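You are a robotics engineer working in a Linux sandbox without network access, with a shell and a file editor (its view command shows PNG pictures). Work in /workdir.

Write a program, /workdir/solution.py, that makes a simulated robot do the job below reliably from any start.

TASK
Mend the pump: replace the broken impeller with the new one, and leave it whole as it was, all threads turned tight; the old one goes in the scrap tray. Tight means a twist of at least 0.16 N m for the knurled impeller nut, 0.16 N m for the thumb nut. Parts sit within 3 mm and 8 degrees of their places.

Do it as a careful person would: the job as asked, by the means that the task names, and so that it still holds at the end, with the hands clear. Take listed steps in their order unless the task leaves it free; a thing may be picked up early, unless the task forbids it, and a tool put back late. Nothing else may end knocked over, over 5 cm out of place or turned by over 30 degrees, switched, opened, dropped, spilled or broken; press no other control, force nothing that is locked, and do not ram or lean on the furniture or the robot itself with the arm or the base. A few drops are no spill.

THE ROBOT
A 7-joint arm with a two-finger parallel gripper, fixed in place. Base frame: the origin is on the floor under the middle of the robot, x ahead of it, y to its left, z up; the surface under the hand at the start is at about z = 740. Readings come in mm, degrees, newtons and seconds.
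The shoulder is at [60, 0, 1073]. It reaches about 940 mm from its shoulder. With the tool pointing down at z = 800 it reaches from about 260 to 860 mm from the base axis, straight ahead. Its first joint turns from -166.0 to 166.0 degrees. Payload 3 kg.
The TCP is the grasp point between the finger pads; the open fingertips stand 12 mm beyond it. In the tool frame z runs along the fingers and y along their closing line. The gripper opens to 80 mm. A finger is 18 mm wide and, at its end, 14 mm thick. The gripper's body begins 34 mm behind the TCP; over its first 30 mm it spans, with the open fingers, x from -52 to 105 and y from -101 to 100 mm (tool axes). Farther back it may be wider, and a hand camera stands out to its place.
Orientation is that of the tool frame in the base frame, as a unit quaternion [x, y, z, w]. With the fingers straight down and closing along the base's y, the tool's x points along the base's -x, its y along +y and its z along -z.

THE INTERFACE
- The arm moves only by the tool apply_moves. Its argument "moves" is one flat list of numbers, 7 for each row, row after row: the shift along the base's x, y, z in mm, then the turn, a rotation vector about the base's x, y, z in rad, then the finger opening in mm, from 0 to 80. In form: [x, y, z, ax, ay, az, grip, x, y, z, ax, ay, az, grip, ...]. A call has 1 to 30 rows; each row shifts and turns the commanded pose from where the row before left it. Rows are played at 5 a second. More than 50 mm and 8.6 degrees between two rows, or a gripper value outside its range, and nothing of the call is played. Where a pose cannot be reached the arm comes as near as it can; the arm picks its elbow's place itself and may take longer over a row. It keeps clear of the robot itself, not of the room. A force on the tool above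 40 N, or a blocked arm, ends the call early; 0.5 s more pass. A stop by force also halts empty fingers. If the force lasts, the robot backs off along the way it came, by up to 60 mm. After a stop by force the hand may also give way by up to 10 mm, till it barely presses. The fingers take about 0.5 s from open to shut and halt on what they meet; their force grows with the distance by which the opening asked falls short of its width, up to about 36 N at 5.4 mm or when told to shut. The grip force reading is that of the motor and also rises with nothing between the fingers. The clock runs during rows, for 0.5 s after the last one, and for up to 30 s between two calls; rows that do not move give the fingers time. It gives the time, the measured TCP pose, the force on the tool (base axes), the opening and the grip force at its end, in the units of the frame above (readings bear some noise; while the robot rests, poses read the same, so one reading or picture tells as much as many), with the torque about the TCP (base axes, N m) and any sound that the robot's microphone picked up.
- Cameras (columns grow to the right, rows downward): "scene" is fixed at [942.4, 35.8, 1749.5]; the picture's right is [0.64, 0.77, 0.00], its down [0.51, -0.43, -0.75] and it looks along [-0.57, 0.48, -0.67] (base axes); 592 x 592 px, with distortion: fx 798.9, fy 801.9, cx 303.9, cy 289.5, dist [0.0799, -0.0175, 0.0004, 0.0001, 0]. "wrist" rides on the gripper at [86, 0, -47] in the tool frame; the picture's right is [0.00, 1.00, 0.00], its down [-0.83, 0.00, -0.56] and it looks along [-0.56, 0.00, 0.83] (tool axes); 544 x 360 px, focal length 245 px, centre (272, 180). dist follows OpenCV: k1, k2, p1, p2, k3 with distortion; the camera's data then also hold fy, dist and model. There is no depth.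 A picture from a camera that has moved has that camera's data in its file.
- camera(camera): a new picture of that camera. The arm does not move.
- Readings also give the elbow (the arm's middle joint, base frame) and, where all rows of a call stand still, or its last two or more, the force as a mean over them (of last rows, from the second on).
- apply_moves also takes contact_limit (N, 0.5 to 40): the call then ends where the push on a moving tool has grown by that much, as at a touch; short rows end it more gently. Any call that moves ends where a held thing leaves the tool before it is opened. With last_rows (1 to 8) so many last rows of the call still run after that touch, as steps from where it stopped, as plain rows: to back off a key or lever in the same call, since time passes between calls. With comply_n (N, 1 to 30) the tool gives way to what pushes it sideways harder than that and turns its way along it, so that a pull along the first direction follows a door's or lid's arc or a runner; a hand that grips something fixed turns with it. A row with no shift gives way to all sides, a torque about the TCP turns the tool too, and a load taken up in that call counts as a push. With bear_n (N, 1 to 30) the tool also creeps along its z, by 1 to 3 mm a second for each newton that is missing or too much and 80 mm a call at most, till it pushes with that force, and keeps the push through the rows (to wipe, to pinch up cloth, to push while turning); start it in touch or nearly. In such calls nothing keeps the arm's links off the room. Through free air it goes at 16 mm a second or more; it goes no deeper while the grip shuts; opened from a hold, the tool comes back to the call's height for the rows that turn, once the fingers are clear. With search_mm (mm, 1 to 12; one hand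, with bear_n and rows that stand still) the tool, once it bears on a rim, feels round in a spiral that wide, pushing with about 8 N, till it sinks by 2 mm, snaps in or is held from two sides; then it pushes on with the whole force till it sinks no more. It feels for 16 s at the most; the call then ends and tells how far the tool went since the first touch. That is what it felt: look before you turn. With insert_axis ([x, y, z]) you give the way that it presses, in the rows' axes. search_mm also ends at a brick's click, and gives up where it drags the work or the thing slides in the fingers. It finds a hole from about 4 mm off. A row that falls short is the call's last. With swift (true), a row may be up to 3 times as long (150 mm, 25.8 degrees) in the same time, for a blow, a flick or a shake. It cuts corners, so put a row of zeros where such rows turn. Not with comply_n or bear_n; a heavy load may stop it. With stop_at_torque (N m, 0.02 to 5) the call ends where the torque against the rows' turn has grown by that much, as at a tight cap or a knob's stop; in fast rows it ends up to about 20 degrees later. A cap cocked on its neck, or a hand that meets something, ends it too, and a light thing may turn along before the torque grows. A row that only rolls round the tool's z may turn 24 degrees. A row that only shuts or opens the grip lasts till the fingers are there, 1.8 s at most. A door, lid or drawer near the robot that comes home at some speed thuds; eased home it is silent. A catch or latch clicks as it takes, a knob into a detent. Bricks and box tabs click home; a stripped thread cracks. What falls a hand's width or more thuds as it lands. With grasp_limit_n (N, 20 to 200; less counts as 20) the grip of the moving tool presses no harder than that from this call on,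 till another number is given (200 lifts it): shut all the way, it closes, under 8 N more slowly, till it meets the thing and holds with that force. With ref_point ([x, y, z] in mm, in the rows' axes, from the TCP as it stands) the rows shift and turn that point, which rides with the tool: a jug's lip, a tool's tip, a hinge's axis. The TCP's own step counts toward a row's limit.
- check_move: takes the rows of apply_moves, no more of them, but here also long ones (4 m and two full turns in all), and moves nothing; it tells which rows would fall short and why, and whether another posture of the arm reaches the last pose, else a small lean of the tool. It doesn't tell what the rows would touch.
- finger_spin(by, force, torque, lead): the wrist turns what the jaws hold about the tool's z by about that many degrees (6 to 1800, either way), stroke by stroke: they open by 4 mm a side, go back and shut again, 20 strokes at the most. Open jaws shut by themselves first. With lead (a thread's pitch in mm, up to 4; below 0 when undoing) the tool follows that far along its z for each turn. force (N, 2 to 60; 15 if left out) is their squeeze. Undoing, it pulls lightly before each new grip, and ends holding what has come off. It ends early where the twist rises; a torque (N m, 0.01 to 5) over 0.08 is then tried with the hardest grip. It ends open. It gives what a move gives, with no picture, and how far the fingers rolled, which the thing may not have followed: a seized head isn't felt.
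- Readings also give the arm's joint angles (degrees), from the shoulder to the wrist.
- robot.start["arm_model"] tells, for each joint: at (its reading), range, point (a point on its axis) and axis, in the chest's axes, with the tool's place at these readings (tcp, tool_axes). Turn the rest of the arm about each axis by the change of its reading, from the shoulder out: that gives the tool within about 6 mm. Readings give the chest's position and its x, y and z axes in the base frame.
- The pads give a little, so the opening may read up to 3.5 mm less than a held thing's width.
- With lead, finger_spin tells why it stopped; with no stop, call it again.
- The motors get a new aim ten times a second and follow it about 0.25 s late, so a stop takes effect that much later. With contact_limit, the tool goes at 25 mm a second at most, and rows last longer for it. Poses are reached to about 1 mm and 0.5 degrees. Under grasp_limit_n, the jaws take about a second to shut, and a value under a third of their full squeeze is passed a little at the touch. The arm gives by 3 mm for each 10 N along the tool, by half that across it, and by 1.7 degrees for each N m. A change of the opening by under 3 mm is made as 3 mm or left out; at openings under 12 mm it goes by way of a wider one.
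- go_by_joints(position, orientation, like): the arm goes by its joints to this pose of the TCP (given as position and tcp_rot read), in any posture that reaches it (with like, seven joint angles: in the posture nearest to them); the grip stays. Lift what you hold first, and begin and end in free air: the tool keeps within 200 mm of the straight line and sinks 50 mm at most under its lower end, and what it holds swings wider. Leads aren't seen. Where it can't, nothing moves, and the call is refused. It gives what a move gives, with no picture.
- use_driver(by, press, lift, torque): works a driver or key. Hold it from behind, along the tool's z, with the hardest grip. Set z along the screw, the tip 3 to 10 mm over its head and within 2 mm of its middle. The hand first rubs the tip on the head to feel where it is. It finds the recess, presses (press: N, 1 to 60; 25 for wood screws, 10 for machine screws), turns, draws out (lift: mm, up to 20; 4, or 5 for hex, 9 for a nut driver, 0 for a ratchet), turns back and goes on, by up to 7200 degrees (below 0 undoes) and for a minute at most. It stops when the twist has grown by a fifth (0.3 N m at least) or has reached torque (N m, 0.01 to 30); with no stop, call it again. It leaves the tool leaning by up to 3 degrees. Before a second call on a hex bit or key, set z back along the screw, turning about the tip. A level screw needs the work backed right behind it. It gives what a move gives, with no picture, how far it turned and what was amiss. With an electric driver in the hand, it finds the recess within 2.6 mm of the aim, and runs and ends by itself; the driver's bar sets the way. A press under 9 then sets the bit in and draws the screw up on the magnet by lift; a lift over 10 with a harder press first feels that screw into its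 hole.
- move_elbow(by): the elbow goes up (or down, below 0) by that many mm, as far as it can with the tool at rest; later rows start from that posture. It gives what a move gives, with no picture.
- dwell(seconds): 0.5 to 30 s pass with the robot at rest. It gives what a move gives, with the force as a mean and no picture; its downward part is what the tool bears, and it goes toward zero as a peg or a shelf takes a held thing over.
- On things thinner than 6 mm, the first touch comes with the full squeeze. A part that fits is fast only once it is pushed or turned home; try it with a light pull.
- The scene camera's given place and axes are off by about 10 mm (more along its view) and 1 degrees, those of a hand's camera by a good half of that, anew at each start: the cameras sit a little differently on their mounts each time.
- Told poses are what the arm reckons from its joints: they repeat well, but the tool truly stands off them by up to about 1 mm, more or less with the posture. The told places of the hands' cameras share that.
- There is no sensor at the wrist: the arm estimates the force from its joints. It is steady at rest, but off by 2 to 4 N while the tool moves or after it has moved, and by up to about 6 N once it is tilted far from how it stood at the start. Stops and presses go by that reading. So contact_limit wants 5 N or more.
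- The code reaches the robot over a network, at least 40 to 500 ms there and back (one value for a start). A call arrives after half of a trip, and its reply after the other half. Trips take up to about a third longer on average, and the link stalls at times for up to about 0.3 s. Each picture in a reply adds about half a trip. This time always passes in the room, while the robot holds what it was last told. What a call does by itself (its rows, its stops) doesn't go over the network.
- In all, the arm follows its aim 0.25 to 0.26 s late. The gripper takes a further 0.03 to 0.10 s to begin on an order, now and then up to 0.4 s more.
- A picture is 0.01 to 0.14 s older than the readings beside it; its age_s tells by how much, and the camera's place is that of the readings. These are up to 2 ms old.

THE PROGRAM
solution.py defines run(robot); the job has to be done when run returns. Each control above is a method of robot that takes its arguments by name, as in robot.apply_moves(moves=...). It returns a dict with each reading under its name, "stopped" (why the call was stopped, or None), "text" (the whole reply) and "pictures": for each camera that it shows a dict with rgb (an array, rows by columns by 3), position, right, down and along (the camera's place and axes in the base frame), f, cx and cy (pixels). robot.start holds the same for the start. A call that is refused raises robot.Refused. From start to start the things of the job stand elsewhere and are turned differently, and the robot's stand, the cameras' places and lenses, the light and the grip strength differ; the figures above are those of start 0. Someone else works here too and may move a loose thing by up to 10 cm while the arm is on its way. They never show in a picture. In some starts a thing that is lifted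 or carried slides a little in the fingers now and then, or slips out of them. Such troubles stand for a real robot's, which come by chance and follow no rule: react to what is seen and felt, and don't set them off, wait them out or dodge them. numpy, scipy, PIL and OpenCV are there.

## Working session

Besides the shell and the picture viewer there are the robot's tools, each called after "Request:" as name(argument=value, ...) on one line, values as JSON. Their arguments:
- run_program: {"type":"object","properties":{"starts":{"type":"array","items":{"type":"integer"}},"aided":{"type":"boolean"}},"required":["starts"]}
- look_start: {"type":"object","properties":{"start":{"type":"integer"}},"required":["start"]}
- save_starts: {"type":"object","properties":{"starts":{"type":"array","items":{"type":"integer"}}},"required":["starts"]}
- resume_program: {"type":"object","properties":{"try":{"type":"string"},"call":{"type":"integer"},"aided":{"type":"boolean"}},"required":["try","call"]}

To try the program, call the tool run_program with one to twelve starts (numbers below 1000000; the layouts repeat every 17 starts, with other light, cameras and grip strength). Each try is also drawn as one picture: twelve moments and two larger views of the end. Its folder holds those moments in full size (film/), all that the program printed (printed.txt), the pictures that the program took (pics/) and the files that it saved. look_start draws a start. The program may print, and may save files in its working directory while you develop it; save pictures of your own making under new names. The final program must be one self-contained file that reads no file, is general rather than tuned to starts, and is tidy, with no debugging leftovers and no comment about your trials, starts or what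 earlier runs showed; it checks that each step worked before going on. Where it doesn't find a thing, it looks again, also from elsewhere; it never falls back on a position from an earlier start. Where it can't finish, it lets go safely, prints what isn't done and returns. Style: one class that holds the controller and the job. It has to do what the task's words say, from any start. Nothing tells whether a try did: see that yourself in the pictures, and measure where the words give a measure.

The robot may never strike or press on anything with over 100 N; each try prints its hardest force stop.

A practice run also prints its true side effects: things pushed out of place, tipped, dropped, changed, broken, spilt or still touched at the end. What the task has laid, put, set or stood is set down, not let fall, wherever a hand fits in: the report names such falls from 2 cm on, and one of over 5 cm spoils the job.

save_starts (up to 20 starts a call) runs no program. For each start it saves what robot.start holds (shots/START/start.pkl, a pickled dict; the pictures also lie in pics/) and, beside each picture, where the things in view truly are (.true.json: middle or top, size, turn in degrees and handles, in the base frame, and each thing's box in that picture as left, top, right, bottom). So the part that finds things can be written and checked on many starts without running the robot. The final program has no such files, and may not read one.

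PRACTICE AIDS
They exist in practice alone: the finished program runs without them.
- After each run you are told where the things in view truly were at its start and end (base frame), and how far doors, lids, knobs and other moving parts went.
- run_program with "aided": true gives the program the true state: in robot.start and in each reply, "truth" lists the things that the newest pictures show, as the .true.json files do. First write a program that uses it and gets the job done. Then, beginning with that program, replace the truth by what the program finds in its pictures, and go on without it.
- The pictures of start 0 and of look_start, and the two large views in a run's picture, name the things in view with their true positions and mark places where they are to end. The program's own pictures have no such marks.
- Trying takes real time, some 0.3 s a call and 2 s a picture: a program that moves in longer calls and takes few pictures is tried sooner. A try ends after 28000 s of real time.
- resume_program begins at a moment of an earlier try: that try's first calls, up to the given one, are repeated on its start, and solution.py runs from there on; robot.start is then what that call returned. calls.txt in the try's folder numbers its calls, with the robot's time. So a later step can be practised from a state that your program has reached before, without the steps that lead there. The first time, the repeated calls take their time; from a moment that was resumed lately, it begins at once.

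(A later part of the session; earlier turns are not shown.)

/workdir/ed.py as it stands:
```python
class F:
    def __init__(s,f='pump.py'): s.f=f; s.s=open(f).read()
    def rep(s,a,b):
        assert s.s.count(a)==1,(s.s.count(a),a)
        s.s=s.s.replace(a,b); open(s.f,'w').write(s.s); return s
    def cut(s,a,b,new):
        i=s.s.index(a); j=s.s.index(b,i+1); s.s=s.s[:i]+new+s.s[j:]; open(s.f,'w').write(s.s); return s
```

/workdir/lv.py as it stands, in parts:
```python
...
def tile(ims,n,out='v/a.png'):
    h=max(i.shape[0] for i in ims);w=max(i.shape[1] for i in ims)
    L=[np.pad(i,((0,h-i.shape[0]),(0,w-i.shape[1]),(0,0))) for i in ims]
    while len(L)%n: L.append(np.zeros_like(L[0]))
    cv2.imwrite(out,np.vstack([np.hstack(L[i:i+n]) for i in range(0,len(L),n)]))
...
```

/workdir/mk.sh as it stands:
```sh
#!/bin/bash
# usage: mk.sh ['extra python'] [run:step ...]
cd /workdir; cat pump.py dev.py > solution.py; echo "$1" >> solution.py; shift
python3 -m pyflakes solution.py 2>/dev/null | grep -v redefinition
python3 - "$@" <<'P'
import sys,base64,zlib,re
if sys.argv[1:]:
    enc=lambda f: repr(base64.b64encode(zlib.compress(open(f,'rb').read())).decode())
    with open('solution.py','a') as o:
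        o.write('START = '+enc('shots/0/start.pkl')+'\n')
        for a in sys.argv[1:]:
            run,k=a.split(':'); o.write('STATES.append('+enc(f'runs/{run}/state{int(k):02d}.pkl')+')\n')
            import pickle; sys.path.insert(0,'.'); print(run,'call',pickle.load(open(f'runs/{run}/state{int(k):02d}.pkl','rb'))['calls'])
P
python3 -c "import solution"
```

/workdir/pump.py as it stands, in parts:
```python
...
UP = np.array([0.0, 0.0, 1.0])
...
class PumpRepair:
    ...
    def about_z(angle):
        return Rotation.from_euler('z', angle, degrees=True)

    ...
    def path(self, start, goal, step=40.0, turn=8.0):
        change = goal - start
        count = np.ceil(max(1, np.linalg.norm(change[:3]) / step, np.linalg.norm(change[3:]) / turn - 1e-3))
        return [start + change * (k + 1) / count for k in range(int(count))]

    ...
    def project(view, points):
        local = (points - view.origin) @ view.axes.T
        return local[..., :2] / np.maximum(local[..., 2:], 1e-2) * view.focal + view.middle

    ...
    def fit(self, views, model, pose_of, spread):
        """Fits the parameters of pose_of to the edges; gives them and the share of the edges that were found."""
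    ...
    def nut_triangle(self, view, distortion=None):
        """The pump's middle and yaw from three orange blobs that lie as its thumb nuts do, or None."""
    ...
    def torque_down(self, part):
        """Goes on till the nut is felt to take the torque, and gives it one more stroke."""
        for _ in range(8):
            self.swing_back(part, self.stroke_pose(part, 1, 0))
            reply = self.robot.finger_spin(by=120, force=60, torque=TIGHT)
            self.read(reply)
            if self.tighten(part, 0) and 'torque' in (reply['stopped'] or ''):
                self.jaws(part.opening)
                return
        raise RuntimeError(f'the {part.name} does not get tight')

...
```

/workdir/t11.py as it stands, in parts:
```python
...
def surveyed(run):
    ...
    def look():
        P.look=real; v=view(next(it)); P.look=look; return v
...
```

View /workdir/runs/057_start122/film.png

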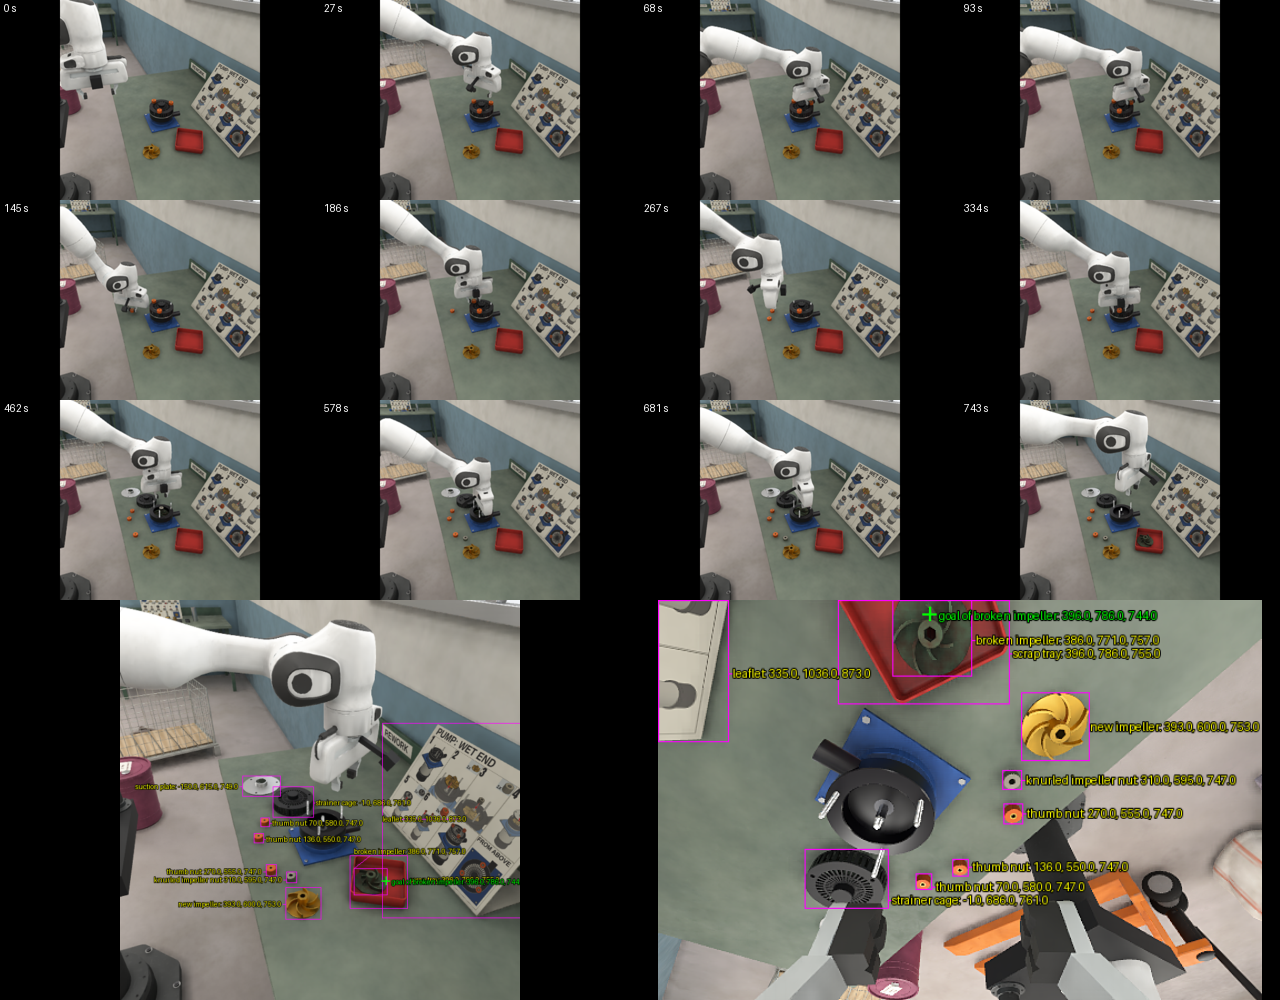

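Request:
run_program(starts=[124,125,126,127,128,129,130,131,132,133,134,135])

```text
start 124: the program ran to its end; ended at 1255 s after 626 calls; force stops 0; side effects: none; picture: runs/058_start124/film.png
truly, at the start (base frame, mm): new impeller middle [264.0, 509.0, 753.0], turned 27.0 degrees; suction plate middle [100.0, 615.0, 815.0], turned 0.0 degrees; strainer cage middle [100.0, 615.0, 831.0], turned 0.0 degrees; thumb nut middle [100.0, 669.0, 845.0], turned 0.0 degrees; thumb nut middle [53.0, 588.0, 845.0], turned 0.0 degrees; thumb nut middle [147.0, 588.0, 845.0], turned 0.0 degrees; scrap top [295.0, 667.0, 744.0], turned 25.0 degrees
truly, at the end (base frame, mm): suction plate middle [100.0, 615.0, 815.0], turned 0.0 degrees; strainer cage middle [100.0, 616.0, 831.0], turned 0.0 degrees; thumb nut middle [100.0, 669.0, 845.0], turned 104.0 degrees; thumb nut middle [53.0, 588.0, 845.0], turned 92.0 degrees; thumb nut middle [147.0, 588.0, 845.0], turned 108.0 degrees; broken impeller middle [296.0, 668.0, 757.0], turned 71.0 degrees; scrap top [295.0, 667.0, 744.0], turned 25.0 degrees; leaflet middle [15.0, 922.0, 873.0], turned 12.0 degrees; scrap tray middle [295.0, 667.0, 755.0], turned 25.0 degrees
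The pump is mended, and the broken impeller lies in the scrap tray.

start 125: the program ran to its end; ended at 1319 s after 671 calls; force stops 0; side effects: none; picture: runs/058_start125/film.png
truly, at the start (base frame, mm): new impeller middle [124.0, 760.0, 753.0], turned 17.0 degrees; suction plate middle [50.0, 615.0, 815.0], turned 0.0 degrees; strainer cage middle [50.0, 615.0, 831.0], turned 0.0 degrees; thumb nut middle [50.0, 669.0, 845.0], turned 0.0 degrees; thumb nut middle [3.0, 588.0, 845.0], turned 0.0 degrees; thumb nut middle [97.0, 588.0, 845.0], turned 0.0 degrees; scrap top [292.0, 619.0, 744.0], turned 121.0 degrees
truly, at the end (base frame, mm): suction plate middle [50.0, 615.0, 815.0], turned 0.0 degrees; strainer cage middle [50.0, 616.0, 831.0], turned 0.0 degrees; thumb nut middle [50.0, 669.0, 845.0], turned 110.0 degrees; thumb nut middle [3.0, 588.0, 845.0], turned 69.0 degrees; thumb nut middle [97.0, 588.0, 845.0], turned 125.0 degrees; broken impeller middle [294.0, 619.0, 757.0], turned -110.0 degrees; scrap top [292.0, 619.0, 744.0], turned 121.0 degrees; leaflet middle [141.0, 951.0, 873.0], turned -2.0 degrees; scrap tray middle [292.0, 619.0, 755.0], turned 121.0 degrees
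Trying again: the fingers missed the impeller nut.
The pump is mended, and the broken impeller lies in the scrap tray.

start 126: the program ran to its end; ended at 1625 s after 673 calls; force stops 0; side effects: none; picture: runs/058_start126/film.png
truly, at the start (base frame, mm): new impeller middle [244.0, 584.0, 753.0], turned 44.0 degrees; suction plate middle [150.0, 715.0, 815.0], turned 0.0 degrees; strainer cage middle [150.0, 715.0, 831.0], turned 0.0 degrees; thumb nut middle [150.0, 769.0, 845.0], turned 0.0 degrees; thumb nut middle [103.0, 688.0, 845.0], turned 0.0 degrees; thumb nut middle [197.0, 688.0, 845.0], turned 0.0 degrees; scrap top [352.0, 743.0, 744.0], turned -21.0 degrees
truly, at the end (base frame, mm): suction plate middle [150.0, 716.0, 815.0], turned 0.0 degrees; strainer cage middle [151.0, 716.0, 831.0], turned 0.0 degrees; thumb nut middle [150.0, 769.0, 845.0], turned 110.0 degrees; thumb nut middle [103.0, 688.0, 845.0], turned 107.0 degrees; thumb nut middle [197.0, 688.0, 845.0], turned 109.0 degrees; broken impeller middle [350.0, 732.0, 757.0], turned 9.0 degrees; scrap top [352.0, 743.0, 744.0], turned -21.0 degrees; leaflet middle [198.0, 1029.0, 873.0], turned 4.0 degrees; scrap tray middle [352.0, 743.0, 755.0], turned -21.0 degrees
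Trying again: the fingers missed the strainer cage.
The pump is mended, and the broken impeller lies in the scrap tray.

start 127: the program ran to its end; ended at 1481 s after 653 calls; force stops 2, the hardest at 40 N; side effects: none; picture: runs/058_start127/film.png
truly, at the start (base frame, mm): new impeller middle [257.0, 452.0, 753.0], turned 115.0 degrees; suction plate middle [50.0, 615.0, 815.0], turned 0.0 degrees; strainer cage middle [50.0, 615.0, 831.0], turned 0.0 degrees; thumb nut middle [50.0, 669.0, 845.0], turned 0.0 degrees; thumb nut middle [3.0, 588.0, 845.0], turned 0.0 degrees; thumb nut middle [97.0, 588.0, 845.0], turned 0.0 degrees; scrap top [245.0, 662.0, 744.0], turned -105.0 degrees; scrap tray middle [245.0, 662.0, 755.0], turned -105.0 degrees
truly, at the end (base frame, mm): suction plate middle [49.0, 615.0, 815.0], turned 0.0 degrees; strainer cage middle [50.0, 614.0, 831.0], turned 0.0 degrees; thumb nut middle [50.0, 669.0, 845.0], turned 45.0 degrees; thumb nut middle [3.0, 588.0, 845.0], turned 112.0 degrees; thumb nut middle [97.0, 588.0, 845.0], turned 77.0 degrees; broken impeller middle [245.0, 663.0, 757.0], turned -66.0 degrees; scrap top [245.0, 662.0, 744.0], turned -105.0 degrees; scrap tray middle [245.0, 662.0, 755.0], turned -105.0 degrees; leaflet middle [164.0, 933.0, 873.0], turned -8.0 degrees
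Trying again: the suction plate slipped out of the fingers.
The pump is mended, and the broken impeller lies in the scrap tray.

start 128: the program ran to its end; ended at 1267 s after 639 calls; force stops 1, the hardest at 40 N; side effects: none; picture: runs/058_start128/film.png
truly, at the start (base frame, mm): new impeller middle [411.0, 507.0, 753.0], turned 38.0 degrees; suction plate middle [470.0, 329.0, 815.0], turned -45.0 degrees; strainer cage middle [470.0, 329.0, 831.0], turned -45.0 degrees; thumb nut middle [508.0, 367.0, 845.0], turned -45.0 degrees; thumb nut middle [418.0, 343.0, 845.0], turned -45.0 degrees; thumb nut middle [484.0, 277.0, 845.0], turned -45.0 degrees; scrap top [695.0, 106.0, 744.0], turned 20.0 degrees
truly, at the end (base frame, mm): suction plate middle [470.0, 329.0, 815.0], turned -45.0 degrees; strainer cage middle [471.0, 329.0, 831.0], turned -45.0 degrees; thumb nut middle [508.0, 367.0, 845.0], turned 65.0 degrees; thumb nut middle [418.0, 343.0, 845.0], turned 61.0 degrees; thumb nut middle [484.0, 277.0, 845.0], turned 68.0 degrees; broken impeller middle [695.0, 109.0, 757.0], turned -31.0 degrees; scrap top [695.0, 106.0, 744.0], turned 20.0 degrees; leaflet middle [715.0, 468.0, 873.0], turned -53.0 degrees; scrap tray middle [695.0, 106.0, 755.0], turned 20.0 degrees
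The pump is mended, and the broken impeller lies in the scrap tray.

start 129: the program ran to its end; ended at 1350 s after 614 calls; force stops 0; side effects: none; picture: runs/058_start129/film.png
truly, at the start (base frame, mm): new impeller middle [313.0, 490.0, 753.0], turned 179.0 degrees; suction plate middle [200.0, 615.0, 815.0], turned 0.0 degrees; strainer cage middle [200.0, 615.0, 831.0], turned 0.0 degrees; thumb nut middle [200.0, 669.0, 845.0], turned 0.0 degrees; thumb nut middle [153.0, 588.0, 845.0], turned 0.0 degrees; thumb nut middle [247.0, 588.0, 845.0], turned 0.0 degrees; scrap top [363.0, 632.0, 744.0], turned 0.0 degrees
truly, at the end (base frame, mm): suction plate middle [200.0, 615.0, 815.0], turned 0.0 degrees; strainer cage middle [200.0, 615.0, 831.0], turned 0.0 degrees; thumb nut middle [200.0, 669.0, 845.0], turned 113.0 degrees; thumb nut middle [153.0, 588.0, 845.0], turned 113.0 degrees; thumb nut middle [247.0, 588.0, 845.0], turned 111.0 degrees; broken impeller middle [363.0, 632.0, 757.0], turned 65.0 degrees; scrap top [363.0, 632.0, 744.0], turned 0.0 degrees; leaflet middle [233.0, 904.0, 873.0], turned 10.0 degrees; scrap tray middle [363.0, 632.0, 755.0], turned 0.0 degrees
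The pump is mended, and the broken impeller lies in the scrap tray.

start 130: the program ran to its end; ended at 1401 s after 628 calls; force stops 0; side effects: none; picture: runs/058_start130/film.png
truly, at the start (base frame, mm): new impeller middle [221.0, 496.0, 753.0], turned -159.0 degrees; suction plate middle [100.0, 665.0, 815.0], turned 0.0 degrees; strainer cage middle [100.0, 665.0, 831.0], turned 0.0 degrees; thumb nut middle [100.0, 719.0, 845.0], turned 0.0 degrees; thumb nut middle [53.0, 638.0, 845.0], turned 0.0 degrees; thumb nut middle [147.0, 638.0, 845.0], turned 0.0 degrees; scrap top [305.0, 653.0, 744.0], turned 125.0 degrees
truly, at the end (base frame, mm): suction plate middle [100.0, 665.0, 815.0], turned 0.0 degrees; strainer cage middle [100.0, 665.0, 831.0], turned 0.0 degrees; thumb nut middle [100.0, 719.0, 845.0], turned 175.0 degrees; thumb nut middle [53.0, 638.0, 845.0], turned 109.0 degrees; thumb nut middle [147.0, 638.0, 845.0], turned 38.0 degrees; broken impeller middle [304.0, 653.0, 757.0], turned 69.0 degrees; scrap top [305.0, 653.0, 744.0], turned 125.0 degrees; leaflet middle [217.0, 965.0, 873.0], turned 2.0 degrees; scrap tray middle [305.0, 653.0, 755.0], turned 125.0 degrees
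The pump is mended, and the broken impeller lies in the scrap tray.

start 131: the program ran to its end; ended at 1365 s after 684 calls; force stops 0; side effects: none; picture: runs/058_start131/film.png
truly, at the start (base frame, mm): new impeller middle [113.0, 442.0, 753.0], turned -173.0 degrees; suction plate middle [150.0, 565.0, 815.0], turned 0.0 degrees; strainer cage middle [150.0, 565.0, 831.0], turned 0.0 degrees; thumb nut middle [150.0, 619.0, 845.0], turned 0.0 degrees; thumb nut middle [103.0, 538.0, 845.0], turned 0.0 degrees; thumb nut middle [197.0, 538.0, 845.0], turned 0.0 degrees; scrap top [386.0, 628.0, 744.0], turned -28.0 degrees; scrap tray middle [386.0, 628.0, 755.0], turned -28.0 degrees
truly, at the end (base frame, mm): suction plate middle [150.0, 565.0, 815.0], turned -1.0 degrees; strainer cage middle [150.0, 566.0, 831.0], turned 0.0 degrees; thumb nut middle [150.0, 619.0, 845.0], turned 107.0 degrees; thumb nut middle [103.0, 538.0, 845.0], turned 86.0 degrees; thumb nut middle [197.0, 538.0, 845.0], turned 106.0 degrees; broken impeller middle [383.0, 629.0, 757.0], turned 22.0 degrees; scrap top [386.0, 628.0, 744.0], turned -28.0 degrees; leaflet middle [64.0, 818.0, 873.0], turned 2.0 degrees; scrap tray middle [386.0, 628.0, 755.0], turned -28.0 degrees
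Trying again: the impeller nut slipped out of the fingers.
Trying again: the impeller nut needs a new grip.
The pump is mended, and the broken impeller lies in the scrap tray.

start 132: the program ran to its end; ended at 1301 s after 655 calls; force stops 0; side effects: none; picture: runs/058_start132/film.png
truly, at the start (base frame, mm): new impeller middle [389.0, 564.0, 753.0], turned -130.0 degrees; suction plate middle [200.0, 665.0, 815.0], turned 0.0 degrees; strainer cage middle [200.0, 665.0, 831.0], turned 0.0 degrees; thumb nut middle [200.0, 719.0, 845.0], turned 0.0 degrees; thumb nut middle [153.0, 638.0, 845.0], turned 0.0 degrees; thumb nut middle [247.0, 638.0, 845.0], turned 0.0 degrees; scrap top [397.0, 768.0, 744.0], turned -15.0 degrees
truly, at the end (base frame, mm): suction plate middle [200.0, 665.0, 815.0], turned 0.0 degrees; strainer cage middle [200.0, 666.0, 831.0], turned 0.0 degrees; thumb nut middle [200.0, 719.0, 845.0], turned 72.0 degrees; thumb nut middle [153.0, 638.0, 845.0], turned 96.0 degrees; thumb nut middle [247.0, 638.0, 845.0], turned 111.0 degrees; broken impeller middle [393.0, 752.0, 757.0], turned 166.0 degrees; scrap top [397.0, 768.0, 744.0], turned -15.0 degrees; leaflet middle [97.0, 968.0, 873.0], turned -2.0 degrees; scrap tray middle [397.0, 768.0, 755.0], turned -15.0 degrees
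Trying again: the broken impeller slipped out of the fingers.
Trying again: the suction plate slipped out of the fingers.
The pump is mended, and the broken impeller lies in the scrap tray.

start 133: the program ran to its end; ended at 1453 s after 629 calls; force stops 0; side effects: none; picture: runs/058_start133/film.png
truly, at the start (base frame, mm): new impeller middle [361.0, 593.0, 753.0], turned -104.0 degrees; suction plate middle [200.0, 715.0, 815.0], turned 0.0 degrees; strainer cage middle [200.0, 715.0, 831.0], turned 0.0 degrees; thumb nut middle [200.0, 769.0, 845.0], turned 0.0 degrees; thumb nut middle [153.0, 688.0, 845.0], turned 0.0 degrees; thumb nut middle [247.0, 688.0, 845.0], turned 0.0 degrees; scrap top [401.0, 781.0, 744.0], turned 21.0 degrees
truly, at the end (base frame, mm): suction plate middle [200.0, 715.0, 815.0], turned 0.0 degrees; strainer cage middle [200.0, 716.0, 831.0], turned 0.0 degrees; thumb nut middle [200.0, 769.0, 845.0], turned 114.0 degrees; thumb nut middle [153.0, 688.0, 845.0], turned 107.0 degrees; thumb nut middle [247.0, 688.0, 845.0], turned 107.0 degrees; broken impeller middle [395.0, 769.0, 757.0], turned 166.0 degrees; scrap top [401.0, 781.0, 744.0], turned 21.0 degrees; leaflet middle [175.0, 1002.0, 873.0], turned 7.0 degrees; scrap tray middle [401.0, 781.0, 755.0], turned 21.0 degrees
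The pump is mended, and the broken impeller lies in the scrap tray.

start 134: the program ran to its end; ended at 1532 s after 662 calls; force stops 0; side effects: none; picture: runs/058_start134/film.png
truly, at the start (base frame, mm): new impeller middle [291.0, 583.0, 753.0], turned -8.0 degrees; suction plate middle [150.0, 665.0, 815.0], turned 0.0 degrees; strainer cage middle [150.0, 665.0, 831.0], turned 0.0 degrees; thumb nut middle [150.0, 719.0, 845.0], turned 0.0 degrees; thumb nut middle [103.0, 638.0, 845.0], turned 0.0 degrees; thumb nut middle [197.0, 638.0, 845.0], turned 0.0 degrees; scrap top [375.0, 769.0, 744.0], turned 16.0 degrees
truly, at the end (base frame, mm): suction plate middle [149.0, 665.0, 815.0], turned 0.0 degrees; strainer cage middle [149.0, 666.0, 831.0], turned 0.0 degrees; thumb nut middle [150.0, 719.0, 845.0], turned 111.0 degrees; thumb nut middle [103.0, 638.0, 845.0], turned 103.0 degrees; thumb nut middle [197.0, 638.0, 845.0], turned 116.0 degrees; broken impeller middle [371.0, 753.0, 757.0], turned -13.0 degrees; scrap top [375.0, 769.0, 744.0], turned 16.0 degrees; leaflet middle [95.0, 981.0, 873.0], turned 6.0 degrees; scrap tray middle [375.0, 769.0, 755.0], turned 16.0 degrees
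The pump is mended, and the broken impeller lies in the scrap tray.

start 135: the program ran to its end; ended at 1318 s after 677 calls; force stops 0; side effects: none; picture: runs/058_start135/film.png
truly, at the start (base frame, mm): new impeller middle [161.0, 476.0, 753.0], turned 87.0 degrees; suction plate middle [150.0, 615.0, 815.0], turned 0.0 degrees; strainer cage middle [150.0, 615.0, 831.0], turned 0.0 degrees; thumb nut middle [150.0, 669.0, 845.0], turned 0.0 degrees; thumb nut middle [103.0, 588.0, 845.0], turned 0.0 degrees; thumb nut middle [197.0, 588.0, 845.0], turned 0.0 degrees; scrap top [389.0, 662.0, 744.0], turned -99.0 degrees
truly, at the end (base frame, mm): suction plate middle [150.0, 615.0, 815.0], turned 0.0 degrees; strainer cage middle [150.0, 616.0, 831.0], turned 0.0 degrees; thumb nut middle [150.0, 669.0, 845.0], turned 112.0 degrees; thumb nut middle [103.0, 588.0, 845.0], turned 107.0 degrees; thumb nut middle [197.0, 588.0, 845.0], turned 111.0 degrees; broken impeller middle [389.0, 662.0, 757.0], turned 44.0 degrees; scrap top [389.0, 662.0, 744.0], turned -99.0 degrees; leaflet middle [64.0, 836.0, 873.0], turned -4.0 degrees; scrap tray middle [389.0, 662.0, 755.0], turned -99.0 degrees
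Trying again: the impeller nut slipped out of the fingers.
Trying again: the impeller nut needs a new grip.
The pump is mended, and the broken impeller lies in the scrap tray.
```

```bash
cd /workdir; cmp pump.py solution.py && echo same; ls runs/058_start127 ; grep -n -i "force\|stop" runs/058_start127/calls.txt runs/058_start128/calls.txt | head; cat runs/058_start127/printed.txt; cat runs/058_start128/printed.txt; python3 - <<'E'
import cv2,numpy as np,glob
from lv import tile
ims=[]
for s in range(124,136):
    im=cv2.imread(f'runs/058_start{s}/film.png'); c=im[600:,120:520].copy(); c=cv2.resize(c,None,fx=1.05,fy=1.05); cv2.putText(c,str(s),(5,22),0,.7,(0,255,255),2); ims.append(c)
tile(ims,4,'v/ends.png')
E
ls runs/058_start127/pics | head -200 | tr '\n' ' '
```

```text
same
calls.txt
film
film.png
pics
printed.txt
solution.py
Trying again: the suction plate slipped out of the fingers.
The pump is mended, and the broken impeller lies in the scrap tray.
The pump is mended, and the broken impeller lies in the scrap tray.
000_scene.json 000_scene.png 000_wrist.json 000_wrist.png 001_scene.json 001_scene.png 004_wrist.json 004_wrist.png 007_wrist.json 007_wrist.png 009_wrist.json 009_wrist.png 012_wrist.json 012_wrist.png 014_wrist.json 014_wrist.png 017_wrist.json 017_wrist.png 019_wrist.json 019_wrist.png 022_wrist.json 022_wrist.png 024_wrist.json 024_wrist.png 027_wrist.json 027_wrist.png 030_wrist.json 030_wrist.png 032_wrist.json 032_wrist.png 033_wrist.json 033_wrist.png 079_wrist.json 079_wrist.png 082_wrist.json 082_wrist.png 089_wrist.json 089_wrist.png 092_wrist.json 092_wrist.png 094_wrist.json 094_wrist.png 095_wrist.json 095_wrist.png 136_wrist.json 136_wrist.png 140_wrist.json 140_wrist.png 146_wrist.json 146_wrist.png 147_wrist.json 147_wrist.png 150_wrist.json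 150_wrist.png 152_wrist.json 152_wrist.png 190_wrist.json 190_wrist.png 193_wrist.json 193_wrist.png 200_wrist.json 200_wrist.png 202_wrist.json 202_wrist.png 204_wrist.json 204_wrist.png 215_wrist.json 215_wrist.png 218_wrist.json 218_wrist.png 219_wrist.json 219_wrist.png 225_wrist.json 225_wrist.png 228_wrist.json 228_wrist.png 230_wrist.json 230_wrist.png 240_wrist.json 240_wrist.png 243_wrist.json 243_wrist.png 244_wrist.json 244_wrist.png 251_wrist.json 251_wrist.png 253_wrist.json 253_wrist.png 255_wrist.json 255_wrist.png 295_wrist.json 295_wrist.png 299_wrist.json 299_wrist.png 305_wrist.json 305_wrist.png 307_wrist.json 307_wrist.png 308_wrist.json 308_wrist.png 327_wrist.json 327_wrist.png 330_wrist.json 330_wrist.png 332_wrist.json 332_wrist.png 334_wrist.json 334_wrist.png 341_wrist.json 341_wrist.png 342_wrist.json 342_wrist.png 344_wrist.json 344_wrist.png 351_wrist.json 351_wrist.png 353_wrist.json 353_wrist.png 377_wrist.json 377_wrist.png 379_wrist.json 379_wrist.png 388_wrist.json 388_wrist.png 390_wrist.json 390_wrist.png 439_wrist.json 439_wrist.png 441_wrist.json 441_wrist.png 449_wrist.json 449_wrist.png 450_wrist.json 450_wrist.png 456_wrist.json 456_wrist.png 458_wrist.json 458_wrist.png 460_wrist.json 460_wrist.png 462_wrist.json 462_wrist.png 464_wrist.json 464_wrist.png 465_wrist.json 465_wrist.png 472_wrist.json 472_wrist.png 474_wrist.json 474_wrist.png 484_wrist.json 484_wrist.png 486_wrist.json 486_wrist.png 496_wrist.json 496_wrist.png 498_wrist.json 498_wrist.png 505_wrist.json 505_wrist.png 507_wrist.json 507_wrist.png 508_wrist.json 508_wrist.png 514_wrist.json 514_wrist.png 516_wrist.json 516_wrist.png 561_wrist.json 561_wrist.png 563_wrist.json 563_wrist.png 570_wrist.json 570_wrist.png 572_wrist.json 572_wrist.png 620_wrist.json 620_wrist.png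 622_wrist.json 622_wrist.png 628_wrist.json 628_wrist.png 630_wrist.json 630_wrist.png 676_wrist.json 676_wrist.png 
```

View /workdir/v/ends.png

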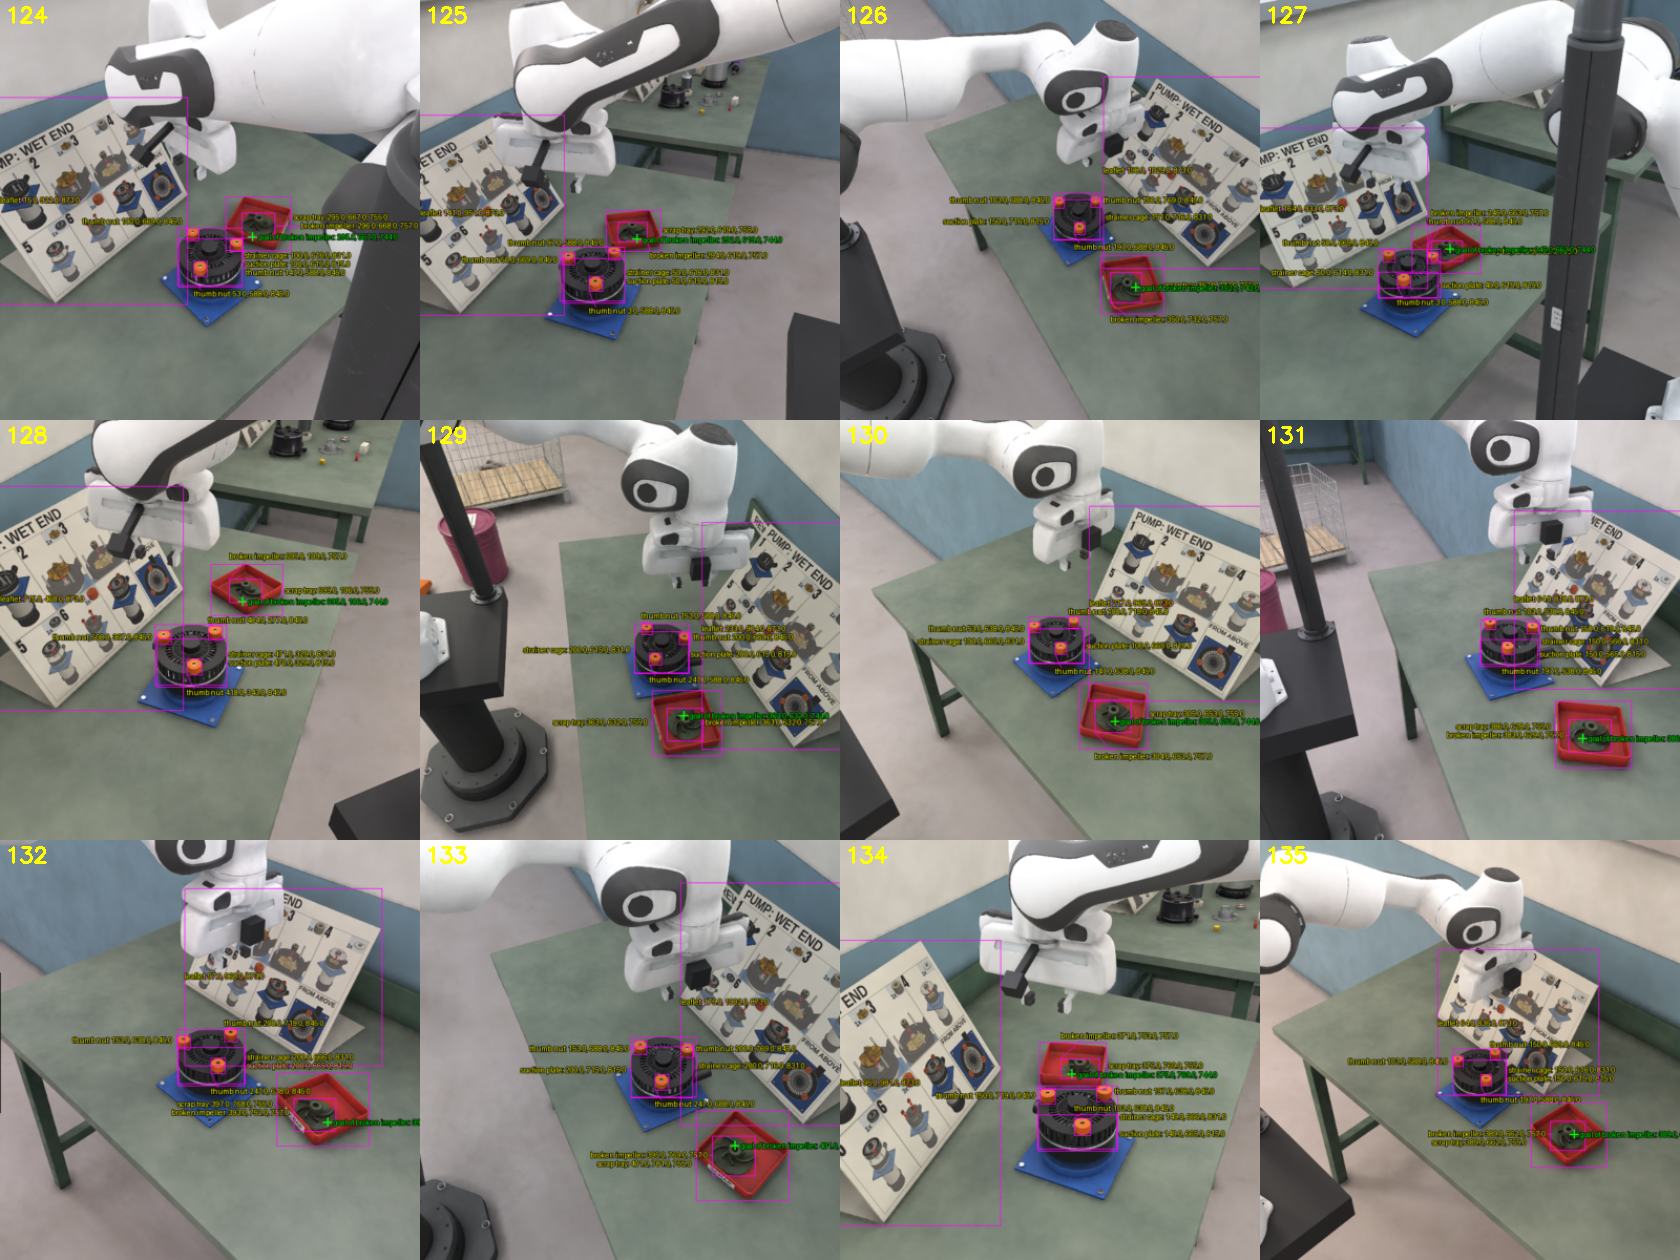

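```bash
cd /workdir && cat > t17.py <<'E'
from t11 import *
ims=[]
for s in range(124,136):
    run=f'058_start{s}'
    calls=[l.split() for l in open(f'runs/{run}/calls.txt') if l[0].isdigit()]
    P,files,view=surveyed(run)
    files=sorted(files,key=lambda f:int(os.path.basename(f).split('_')[0]))
    first=[i for i,c in enumerate(calls) if c[3]=='finger_spin'][0]
    k=sum(c[3]=='camera' for c in calls[:first])   # pictures before it, the first being the room's
    shots=[f for f in files if int(os.path.basename(f).split('_')[0])>0]
    f=shots[k-1]; v=view(f,34); out=[]
    for part in (P.new,P.knurled):
        x,q=P.fit([v],part.plain,lambda x:(part.seat+x,P.about_z(0)),[0.5,0.5,2]); out.append(f'{part.name} d={x.round(1)} q={q:.2f}')
    print(s,os.path.basename(f),*out,'finger_spin calls',sum(c[3]=='finger_spin' for c in calls))
    c=P.project(v,P.new.seat+10*UP).astype(int); im=np.pad(v.rgb[...,::-1],((120,120),(120,120),(0,0)))[c[1]+20:c[1]+220,c[0]+20:c[0]+220]
    im=cv2.resize(im,None,fx=2,fy=2,interpolation=cv2.INTER_CUBIC); cv2.putText(im,str(s),(5,22),0,.7,(0,255,255),2); ims.append(im)
tile(ims,4)
E
python3 t17.py; head -3 runs/058_start128/calls.txt; for s in 127 128; do echo == $s; awk '{printf "%s:%s%s ", $1, substr($4,1,1), ($4=="apply_moves"? sprintf("%.1f",$2-p):""); p=$2}' runs/058_start$s/calls.txt | cut -c1-4200 | cut -c2300-; echo; done
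```

```text
124 425_wrist.png new impeller d=[-0.   0.6  0.1] q=0.71 impeller nut d=[-0.1 -0.  -0.2] q=0.89 finger_spin calls 7
125 467_wrist.png new impeller d=[ 0.2  0.7 -0.4] q=0.67 impeller nut d=[ 0.   0.  -0.3] q=0.76 finger_spin calls 7
126 451_wrist.png new impeller d=[-0.   0.4  0.2] q=0.73 impeller nut d=[ 0.  -0.1 -0.5] q=0.81 finger_spin calls 7
127 439_wrist.png new impeller d=[-0.   0.3  0. ] q=0.67 impeller nut d=[ 0.   0.1 -0.5] q=0.90 finger_spin calls 7
1 0.1 s camera
2 2.2 s go_by_joints
3 3.3 s apply_moves
== 127
a7.2 286:c 287:a3.9 288:c 289:a1.4 290:a4.4 291:a2.9 292:a1.3 293:a1.4 294:a1.1 295:c 296:c 297:a4.2 298:c 299:a1.5 300:a1.3 301:a1.6 302:a1.0 303:a1.2 304:c 305:a4.8 306:c 307:a1.2 308:a1.0 309:a1.1 310:a1.0 311:a3.3 312:a2.6 313:a1.4 314:a1.3 315:a1.0 316:a1.3 317:a1.0 318:a1.0 319:a1.1 320:a1.0 321:a1.0 322:a2.0 323:a5.3 324:a1.4 325:a1.5 326:a1.2 327:a2.8 328:a1.4 329:c 330:a3.6 331:c 332:a1.4 333:a1.2 334:a1.7 335:a1.0 336:a1.1 337:a1.0 338:a1.0 339:a1.2 340:c 341:a4.3 342:c 343:a1.2 344:a1.0 345:a1.1 346:a1.0 347:a1.1 348:a2.7 349:a1.0 350:a1.5 351:m 352:a2.8 353:a2.9 354:m 355:a2.8 356:a2.9 357:a2.9 358:a3.2 359:a2.9 360:a3.5 361:a2.9 362:a3.1 363:a2.9 364:a3.5 365:a2.8 366:a3.4 367:a3.0 368:a2.8 369:a2.8 370:a3.6 371:a3.0 372:a3.6 373:a3.2 374:a2.9 375:a2.8 376:a3.1 377:a3.1 378:a3.0 379:a2.9 380:a3.0 381:a2.8 382:a3.1 383:f 384:a1.5 385:a2.8 386:a1.2 387:a3.7 388:c 389:a2.6 390:c 391:a1.3 392:a1.3 393:a1.7 394:a1.1 395:a1.0 396:a1.8 397:c 398:c 399:a2.0 400:d 401:a1.2 402:a1.5 403:a2.8 404:c 405:a3.6 406:c 407:a3.4 408:c 409:a3.4 410:c 411:a16.4 412:c 413:c 414:a1.4 415:a1.2 416:a1.7 417:a1.0 418:a1.7 419:c 420:a4.7 421:c 422:a1.4 423:a1.1 424:a1.0 425:a1.0 426:a1.1 427:a3.0 428:a4.1 429:a1.2 430:a1.4 431:c 432:a2.7 433:c 434:a1.4 435:a1.3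 436:a1.6 437:a1.0 438:a1.0 439:a1.0 440:a1.1 441:a1.0 442:a1.7 443:c 444:a4.3 445:c 446:a1.5 447:a3.0 448:a4.1 449:a1.2 450:a1.4 451:c 452:a4.1 453:c 454:c 455:a1.4 456:a1.4 457:a1.6 458:a1.1 459:a1.2 460:c 461:a5.0 462:c 463:a1.2 464:a1.1 465:a2.8 466:a1.2 467:a1.4 468:a2.9 469:a3.0 470:a2.9 471:a3.4 472:a2.9 473:a3.1 474:a2.8 475:a3.5 476:a2.8 477:a3.6 478:a2.9 479:a3.5 480:a2.8 481:a3.5 482:a2.9 483:a3.5 484:a2.8 485:a3.4 486:a2.8 487:a3.5 488:a2.8 489:a3.5 490:a3.0 491:a3.0 492:a2.5 493:a2.4 494:a2.9 495:a3.1 496:a2.9 497:a3.0 498:a2.8 499:a3.1 500:f 501:a1.4 502:a2.9 503:a1.3 504:a3.4 505:c 506:a4.3 507:c 508:a1.4 509:a

== 128
a1.2 286:c 287:a4.5 288:c 289:a3.1 290:c 291:a4.5 292:a3.3 293:a1.0 294:a1.2 295:a1.5 296:c 297:a5.0 298:c 299:a1.7 300:a1.0 301:a1.3 302:a0.8 303:a0.8 304:a0.8 305:a0.8 306:a0.8 307:a1.0 308:c 309:a3.9 310:c 311:a0.9 312:a0.8 313:a2.8 314:a3.0 315:a1.5 316:a1.0 317:a0.7 318:a1.0 319:a0.8 320:a1.9 321:a4.4 322:a1.2 323:a1.2 324:a1.0 325:a0.8 326:a2.6 327:a1.2 328:c 329:a3.3 330:c 331:a1.1 332:a1.0 333:a1.4 334:a0.8 335:a0.8 336:a0.8 337:a0.8 338:a0.8 339:a1.0 340:c 341:a4.9 342:c 343:a0.9 344:a0.8 345:a0.8 346:a0.8 347:a0.7 348:a2.6 349:a1.0 350:a1.2 351:m 352:a2.6 353:a3.4 354:a2.6 355:a2.6 356:a2.6 357:a3.2 358:a2.6 359:a3.3 360:a2.6 361:a3.3 362:a2.6 363:a3.2 364:a2.7 365:a2.8 366:a2.6 367:a2.8 368:a2.6 369:a3.2 370:m 371:a2.5 372:a3.3 373:a2.6 374:a3.3 375:a2.6 376:a2.8 377:a2.6 378:a2.8 379:a2.6 380:a2.9 381:a2.6 382:a2.8 383:a2.6 384:a3.0 385:f 386:a1.2 387:a2.7 388:a1.0 389:a3.4 390:c 391:a2.2 392:c 393:a1.0 394:a1.1 395:a1.4 396:a0.8 397:a0.8 398:a0.8 399:a0.9 400:a0.8 401:a1.0 402:c 403:a3.9 404:c 405:a1.0 406:a0.8 407:a0.8 408:a0.8 409:a0.8 410:a2.8 411:a3.8 412:a0.8 413:a1.2 414:c 415:a2.1 416:c 417:a1.0 418:a1.0 419:a1.4 420:a0.8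 421:a0.8 422:a1.0 423:c 424:a3.9 425:c 426:a1.0 427:a0.9 428:a0.8 429:a2.7 430:a3.8 431:a1.0 432:a1.2 433:c 434:a3.7 435:c 436:a1.2 437:a1.0 438:a1.4 439:a0.8 440:a0.8 441:a1.0 442:c 443:a5.1 444:c 445:a0.9 446:a0.8 447:a0.8 448:a0.8 449:a0.8 450:a2.6 451:a1.0 452:a1.2 453:a2.6 454:a3.2 455:a2.6 456:a3.2 457:a2.6 458:a2.8 459:a2.6 460:a2.8 461:a2.6 462:a3.0 463:a2.7 464:a2.6 465:a2.6 466:a3.2 467:a2.6 468:a3.2 469:a2.6 470:a2.8 471:a2.6 472:a3.2 473:a2.6 474:a3.2 475:a2.6 476:a2.8 477:a2.6 478:a2.8 479:a2.6 480:a3.0 481:a2.6 482:a2.9 483:a2.6 484:a2.7 485:f 486:a1.2 487:a2.6 488:a1.0 489:a3.2 490:c 491:a3.9 492:c 493:a1.2 494:a1.0 495:a1.4 496:a0.8 497:a0.8 498:a0.8 499:a0.8 500:a1.0 501:c 502:a4.1 503:c 504:a0.8 505:a2.6 506:a1.0 
Traceback (most recent call last):
  File "/workdir/t17.py", line 6, in <module>
    P,files,view=surveyed(run)
                 ~~~~~~~~^^^^^
  File "/workdir/t11.py", line 23, in surveyed
    P.look=look; P.spot_pump=spot; P.survey(); P.look=real
                                   ~~~~~~~~^^
  File "/workdir/pump.py", line 693, in survey
    self.spot_pump()
    ~~~~~~~~~~~~~~^^
  File "/workdir/t11.py", line 20, in spot
    P.pump,P.pump_yaw=P.nut_triangle(P.look())
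    ^^^^^^^^^^^^^^^^^
TypeError: cannot unpack non-iterable NoneType object
```

View /workdir/v/a.png

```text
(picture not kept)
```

```bash
cd /workdir && python3 - <<'E'
from ed import F
F('t11.py').rep("        P.pump,P.pump_yaw=P.nut_triangle(P.look())\n","        seen=None\n        while not seen: seen=P.nut_triangle(P.look())\n        P.pump,P.pump_yaw=seen\n")
E
python3 t17.py
```

```text
124 425_wrist.png new impeller d=[-0.   0.6  0.1] q=0.71 impeller nut d=[-0.1 -0.  -0.2] q=0.89 finger_spin calls 7
125 467_wrist.png new impeller d=[ 0.2  0.7 -0.4] q=0.67 impeller nut d=[ 0.   0.  -0.3] q=0.76 finger_spin calls 7
126 451_wrist.png new impeller d=[-0.   0.4  0.2] q=0.73 impeller nut d=[ 0.  -0.1 -0.5] q=0.81 finger_spin calls 7
127 439_wrist.png new impeller d=[-0.   0.3  0. ] q=0.67 impeller nut d=[ 0.   0.1 -0.5] q=0.90 finger_spin calls 7
128 440_wrist.png new impeller d=[0.2 0.4 0.9] q=0.63 impeller nut d=[-0.1  0.   0.1] q=0.81 finger_spin calls 7
129 427_wrist.png new impeller d=[-0.   0.4  0.4] q=0.66 impeller nut d=[-0.2 -0.  -0.3] q=0.78 finger_spin calls 7
130 434_wrist.png new impeller d=[-0.1  0.7 -0.2] q=0.75 impeller nut d=[-0.1  0.  -0.4] q=0.89 finger_spin calls 7
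131 491_wrist.png new impeller d=[ 0.   0.5 -0.1] q=0.73 impeller nut d=[-0.1  0.1 -0.3] q=0.84 finger_spin calls 7
132 437_wrist.png new impeller d=[0.2 0.2 0.7] q=0.71 impeller nut d=[ 0.1 -0.1 -0.3] q=0.79 finger_spin calls 7
133 442_wrist.png new impeller d=[-0.   0.7 -0.7] q=0.74 impeller nut d=[-0.1  0.1 -0.4] q=0.87 finger_spin calls 7
134 460_wrist.png new impeller d=[ 0.3  0.5 -0.4] q=0.64 impeller nut d=[ 0.1  0.1 -0.5] q=0.78 finger_spin calls 7
135 484_wrist.png new impeller d=[ 0.2  0.4 -0.3] q=0.75 impeller nut d=[ 0.2  0.  -0.7] q=0.77 finger_spin calls 7
```

View /workdir/v/a.png

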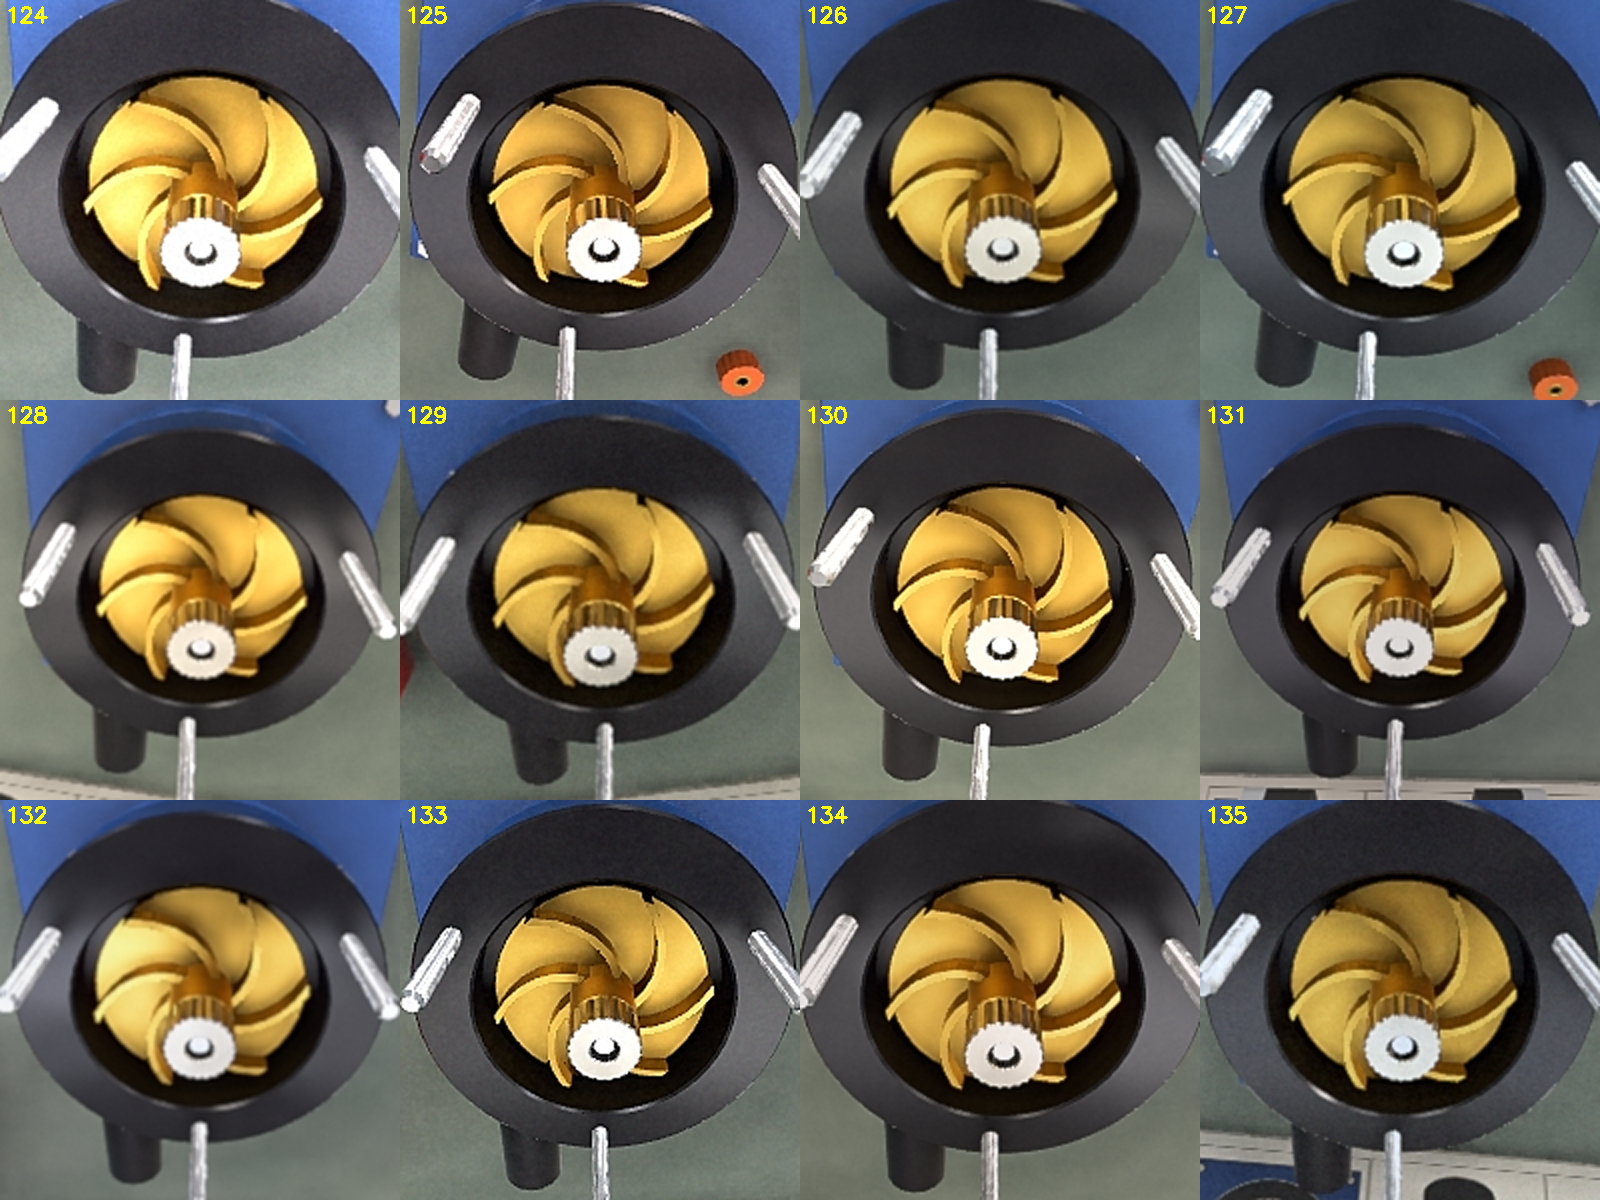

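```bash
cd /workdir && ./mk.sh && cat tq.py | head -40
```

```text
import re,sys,glob
for d in sorted(glob.glob('runs/%s_start*'%sys.argv[1])):
    log=open(d+'/log.txt').read(); out=[]
    for m in re.finditer(r'>torque_down (.*)\n((?: {4,}.*\n)+)',log):
        spins=re.findall(r'finger_spin.*Tz (\S+) .*?j3 \S+ (.*)',m[2]); tz=re.findall(r'a-1\d\d g0 .*Tz (\S+) w (\S+)',m[2])
        out.append('%s:%d/%s'%(m[1][-1],len(spins),tz[-1][0] if tz else '?'))
    seats=re.findall(r'seat (thumb nut \d|impeller nut|new impeller|suction plate|strainer cage) True .* d \[\S+, \S+, (\S+)\]',log)
    print(d[5:],' '.join(out),'|',' '.join(s[1] for s in seats[-7:]))
```

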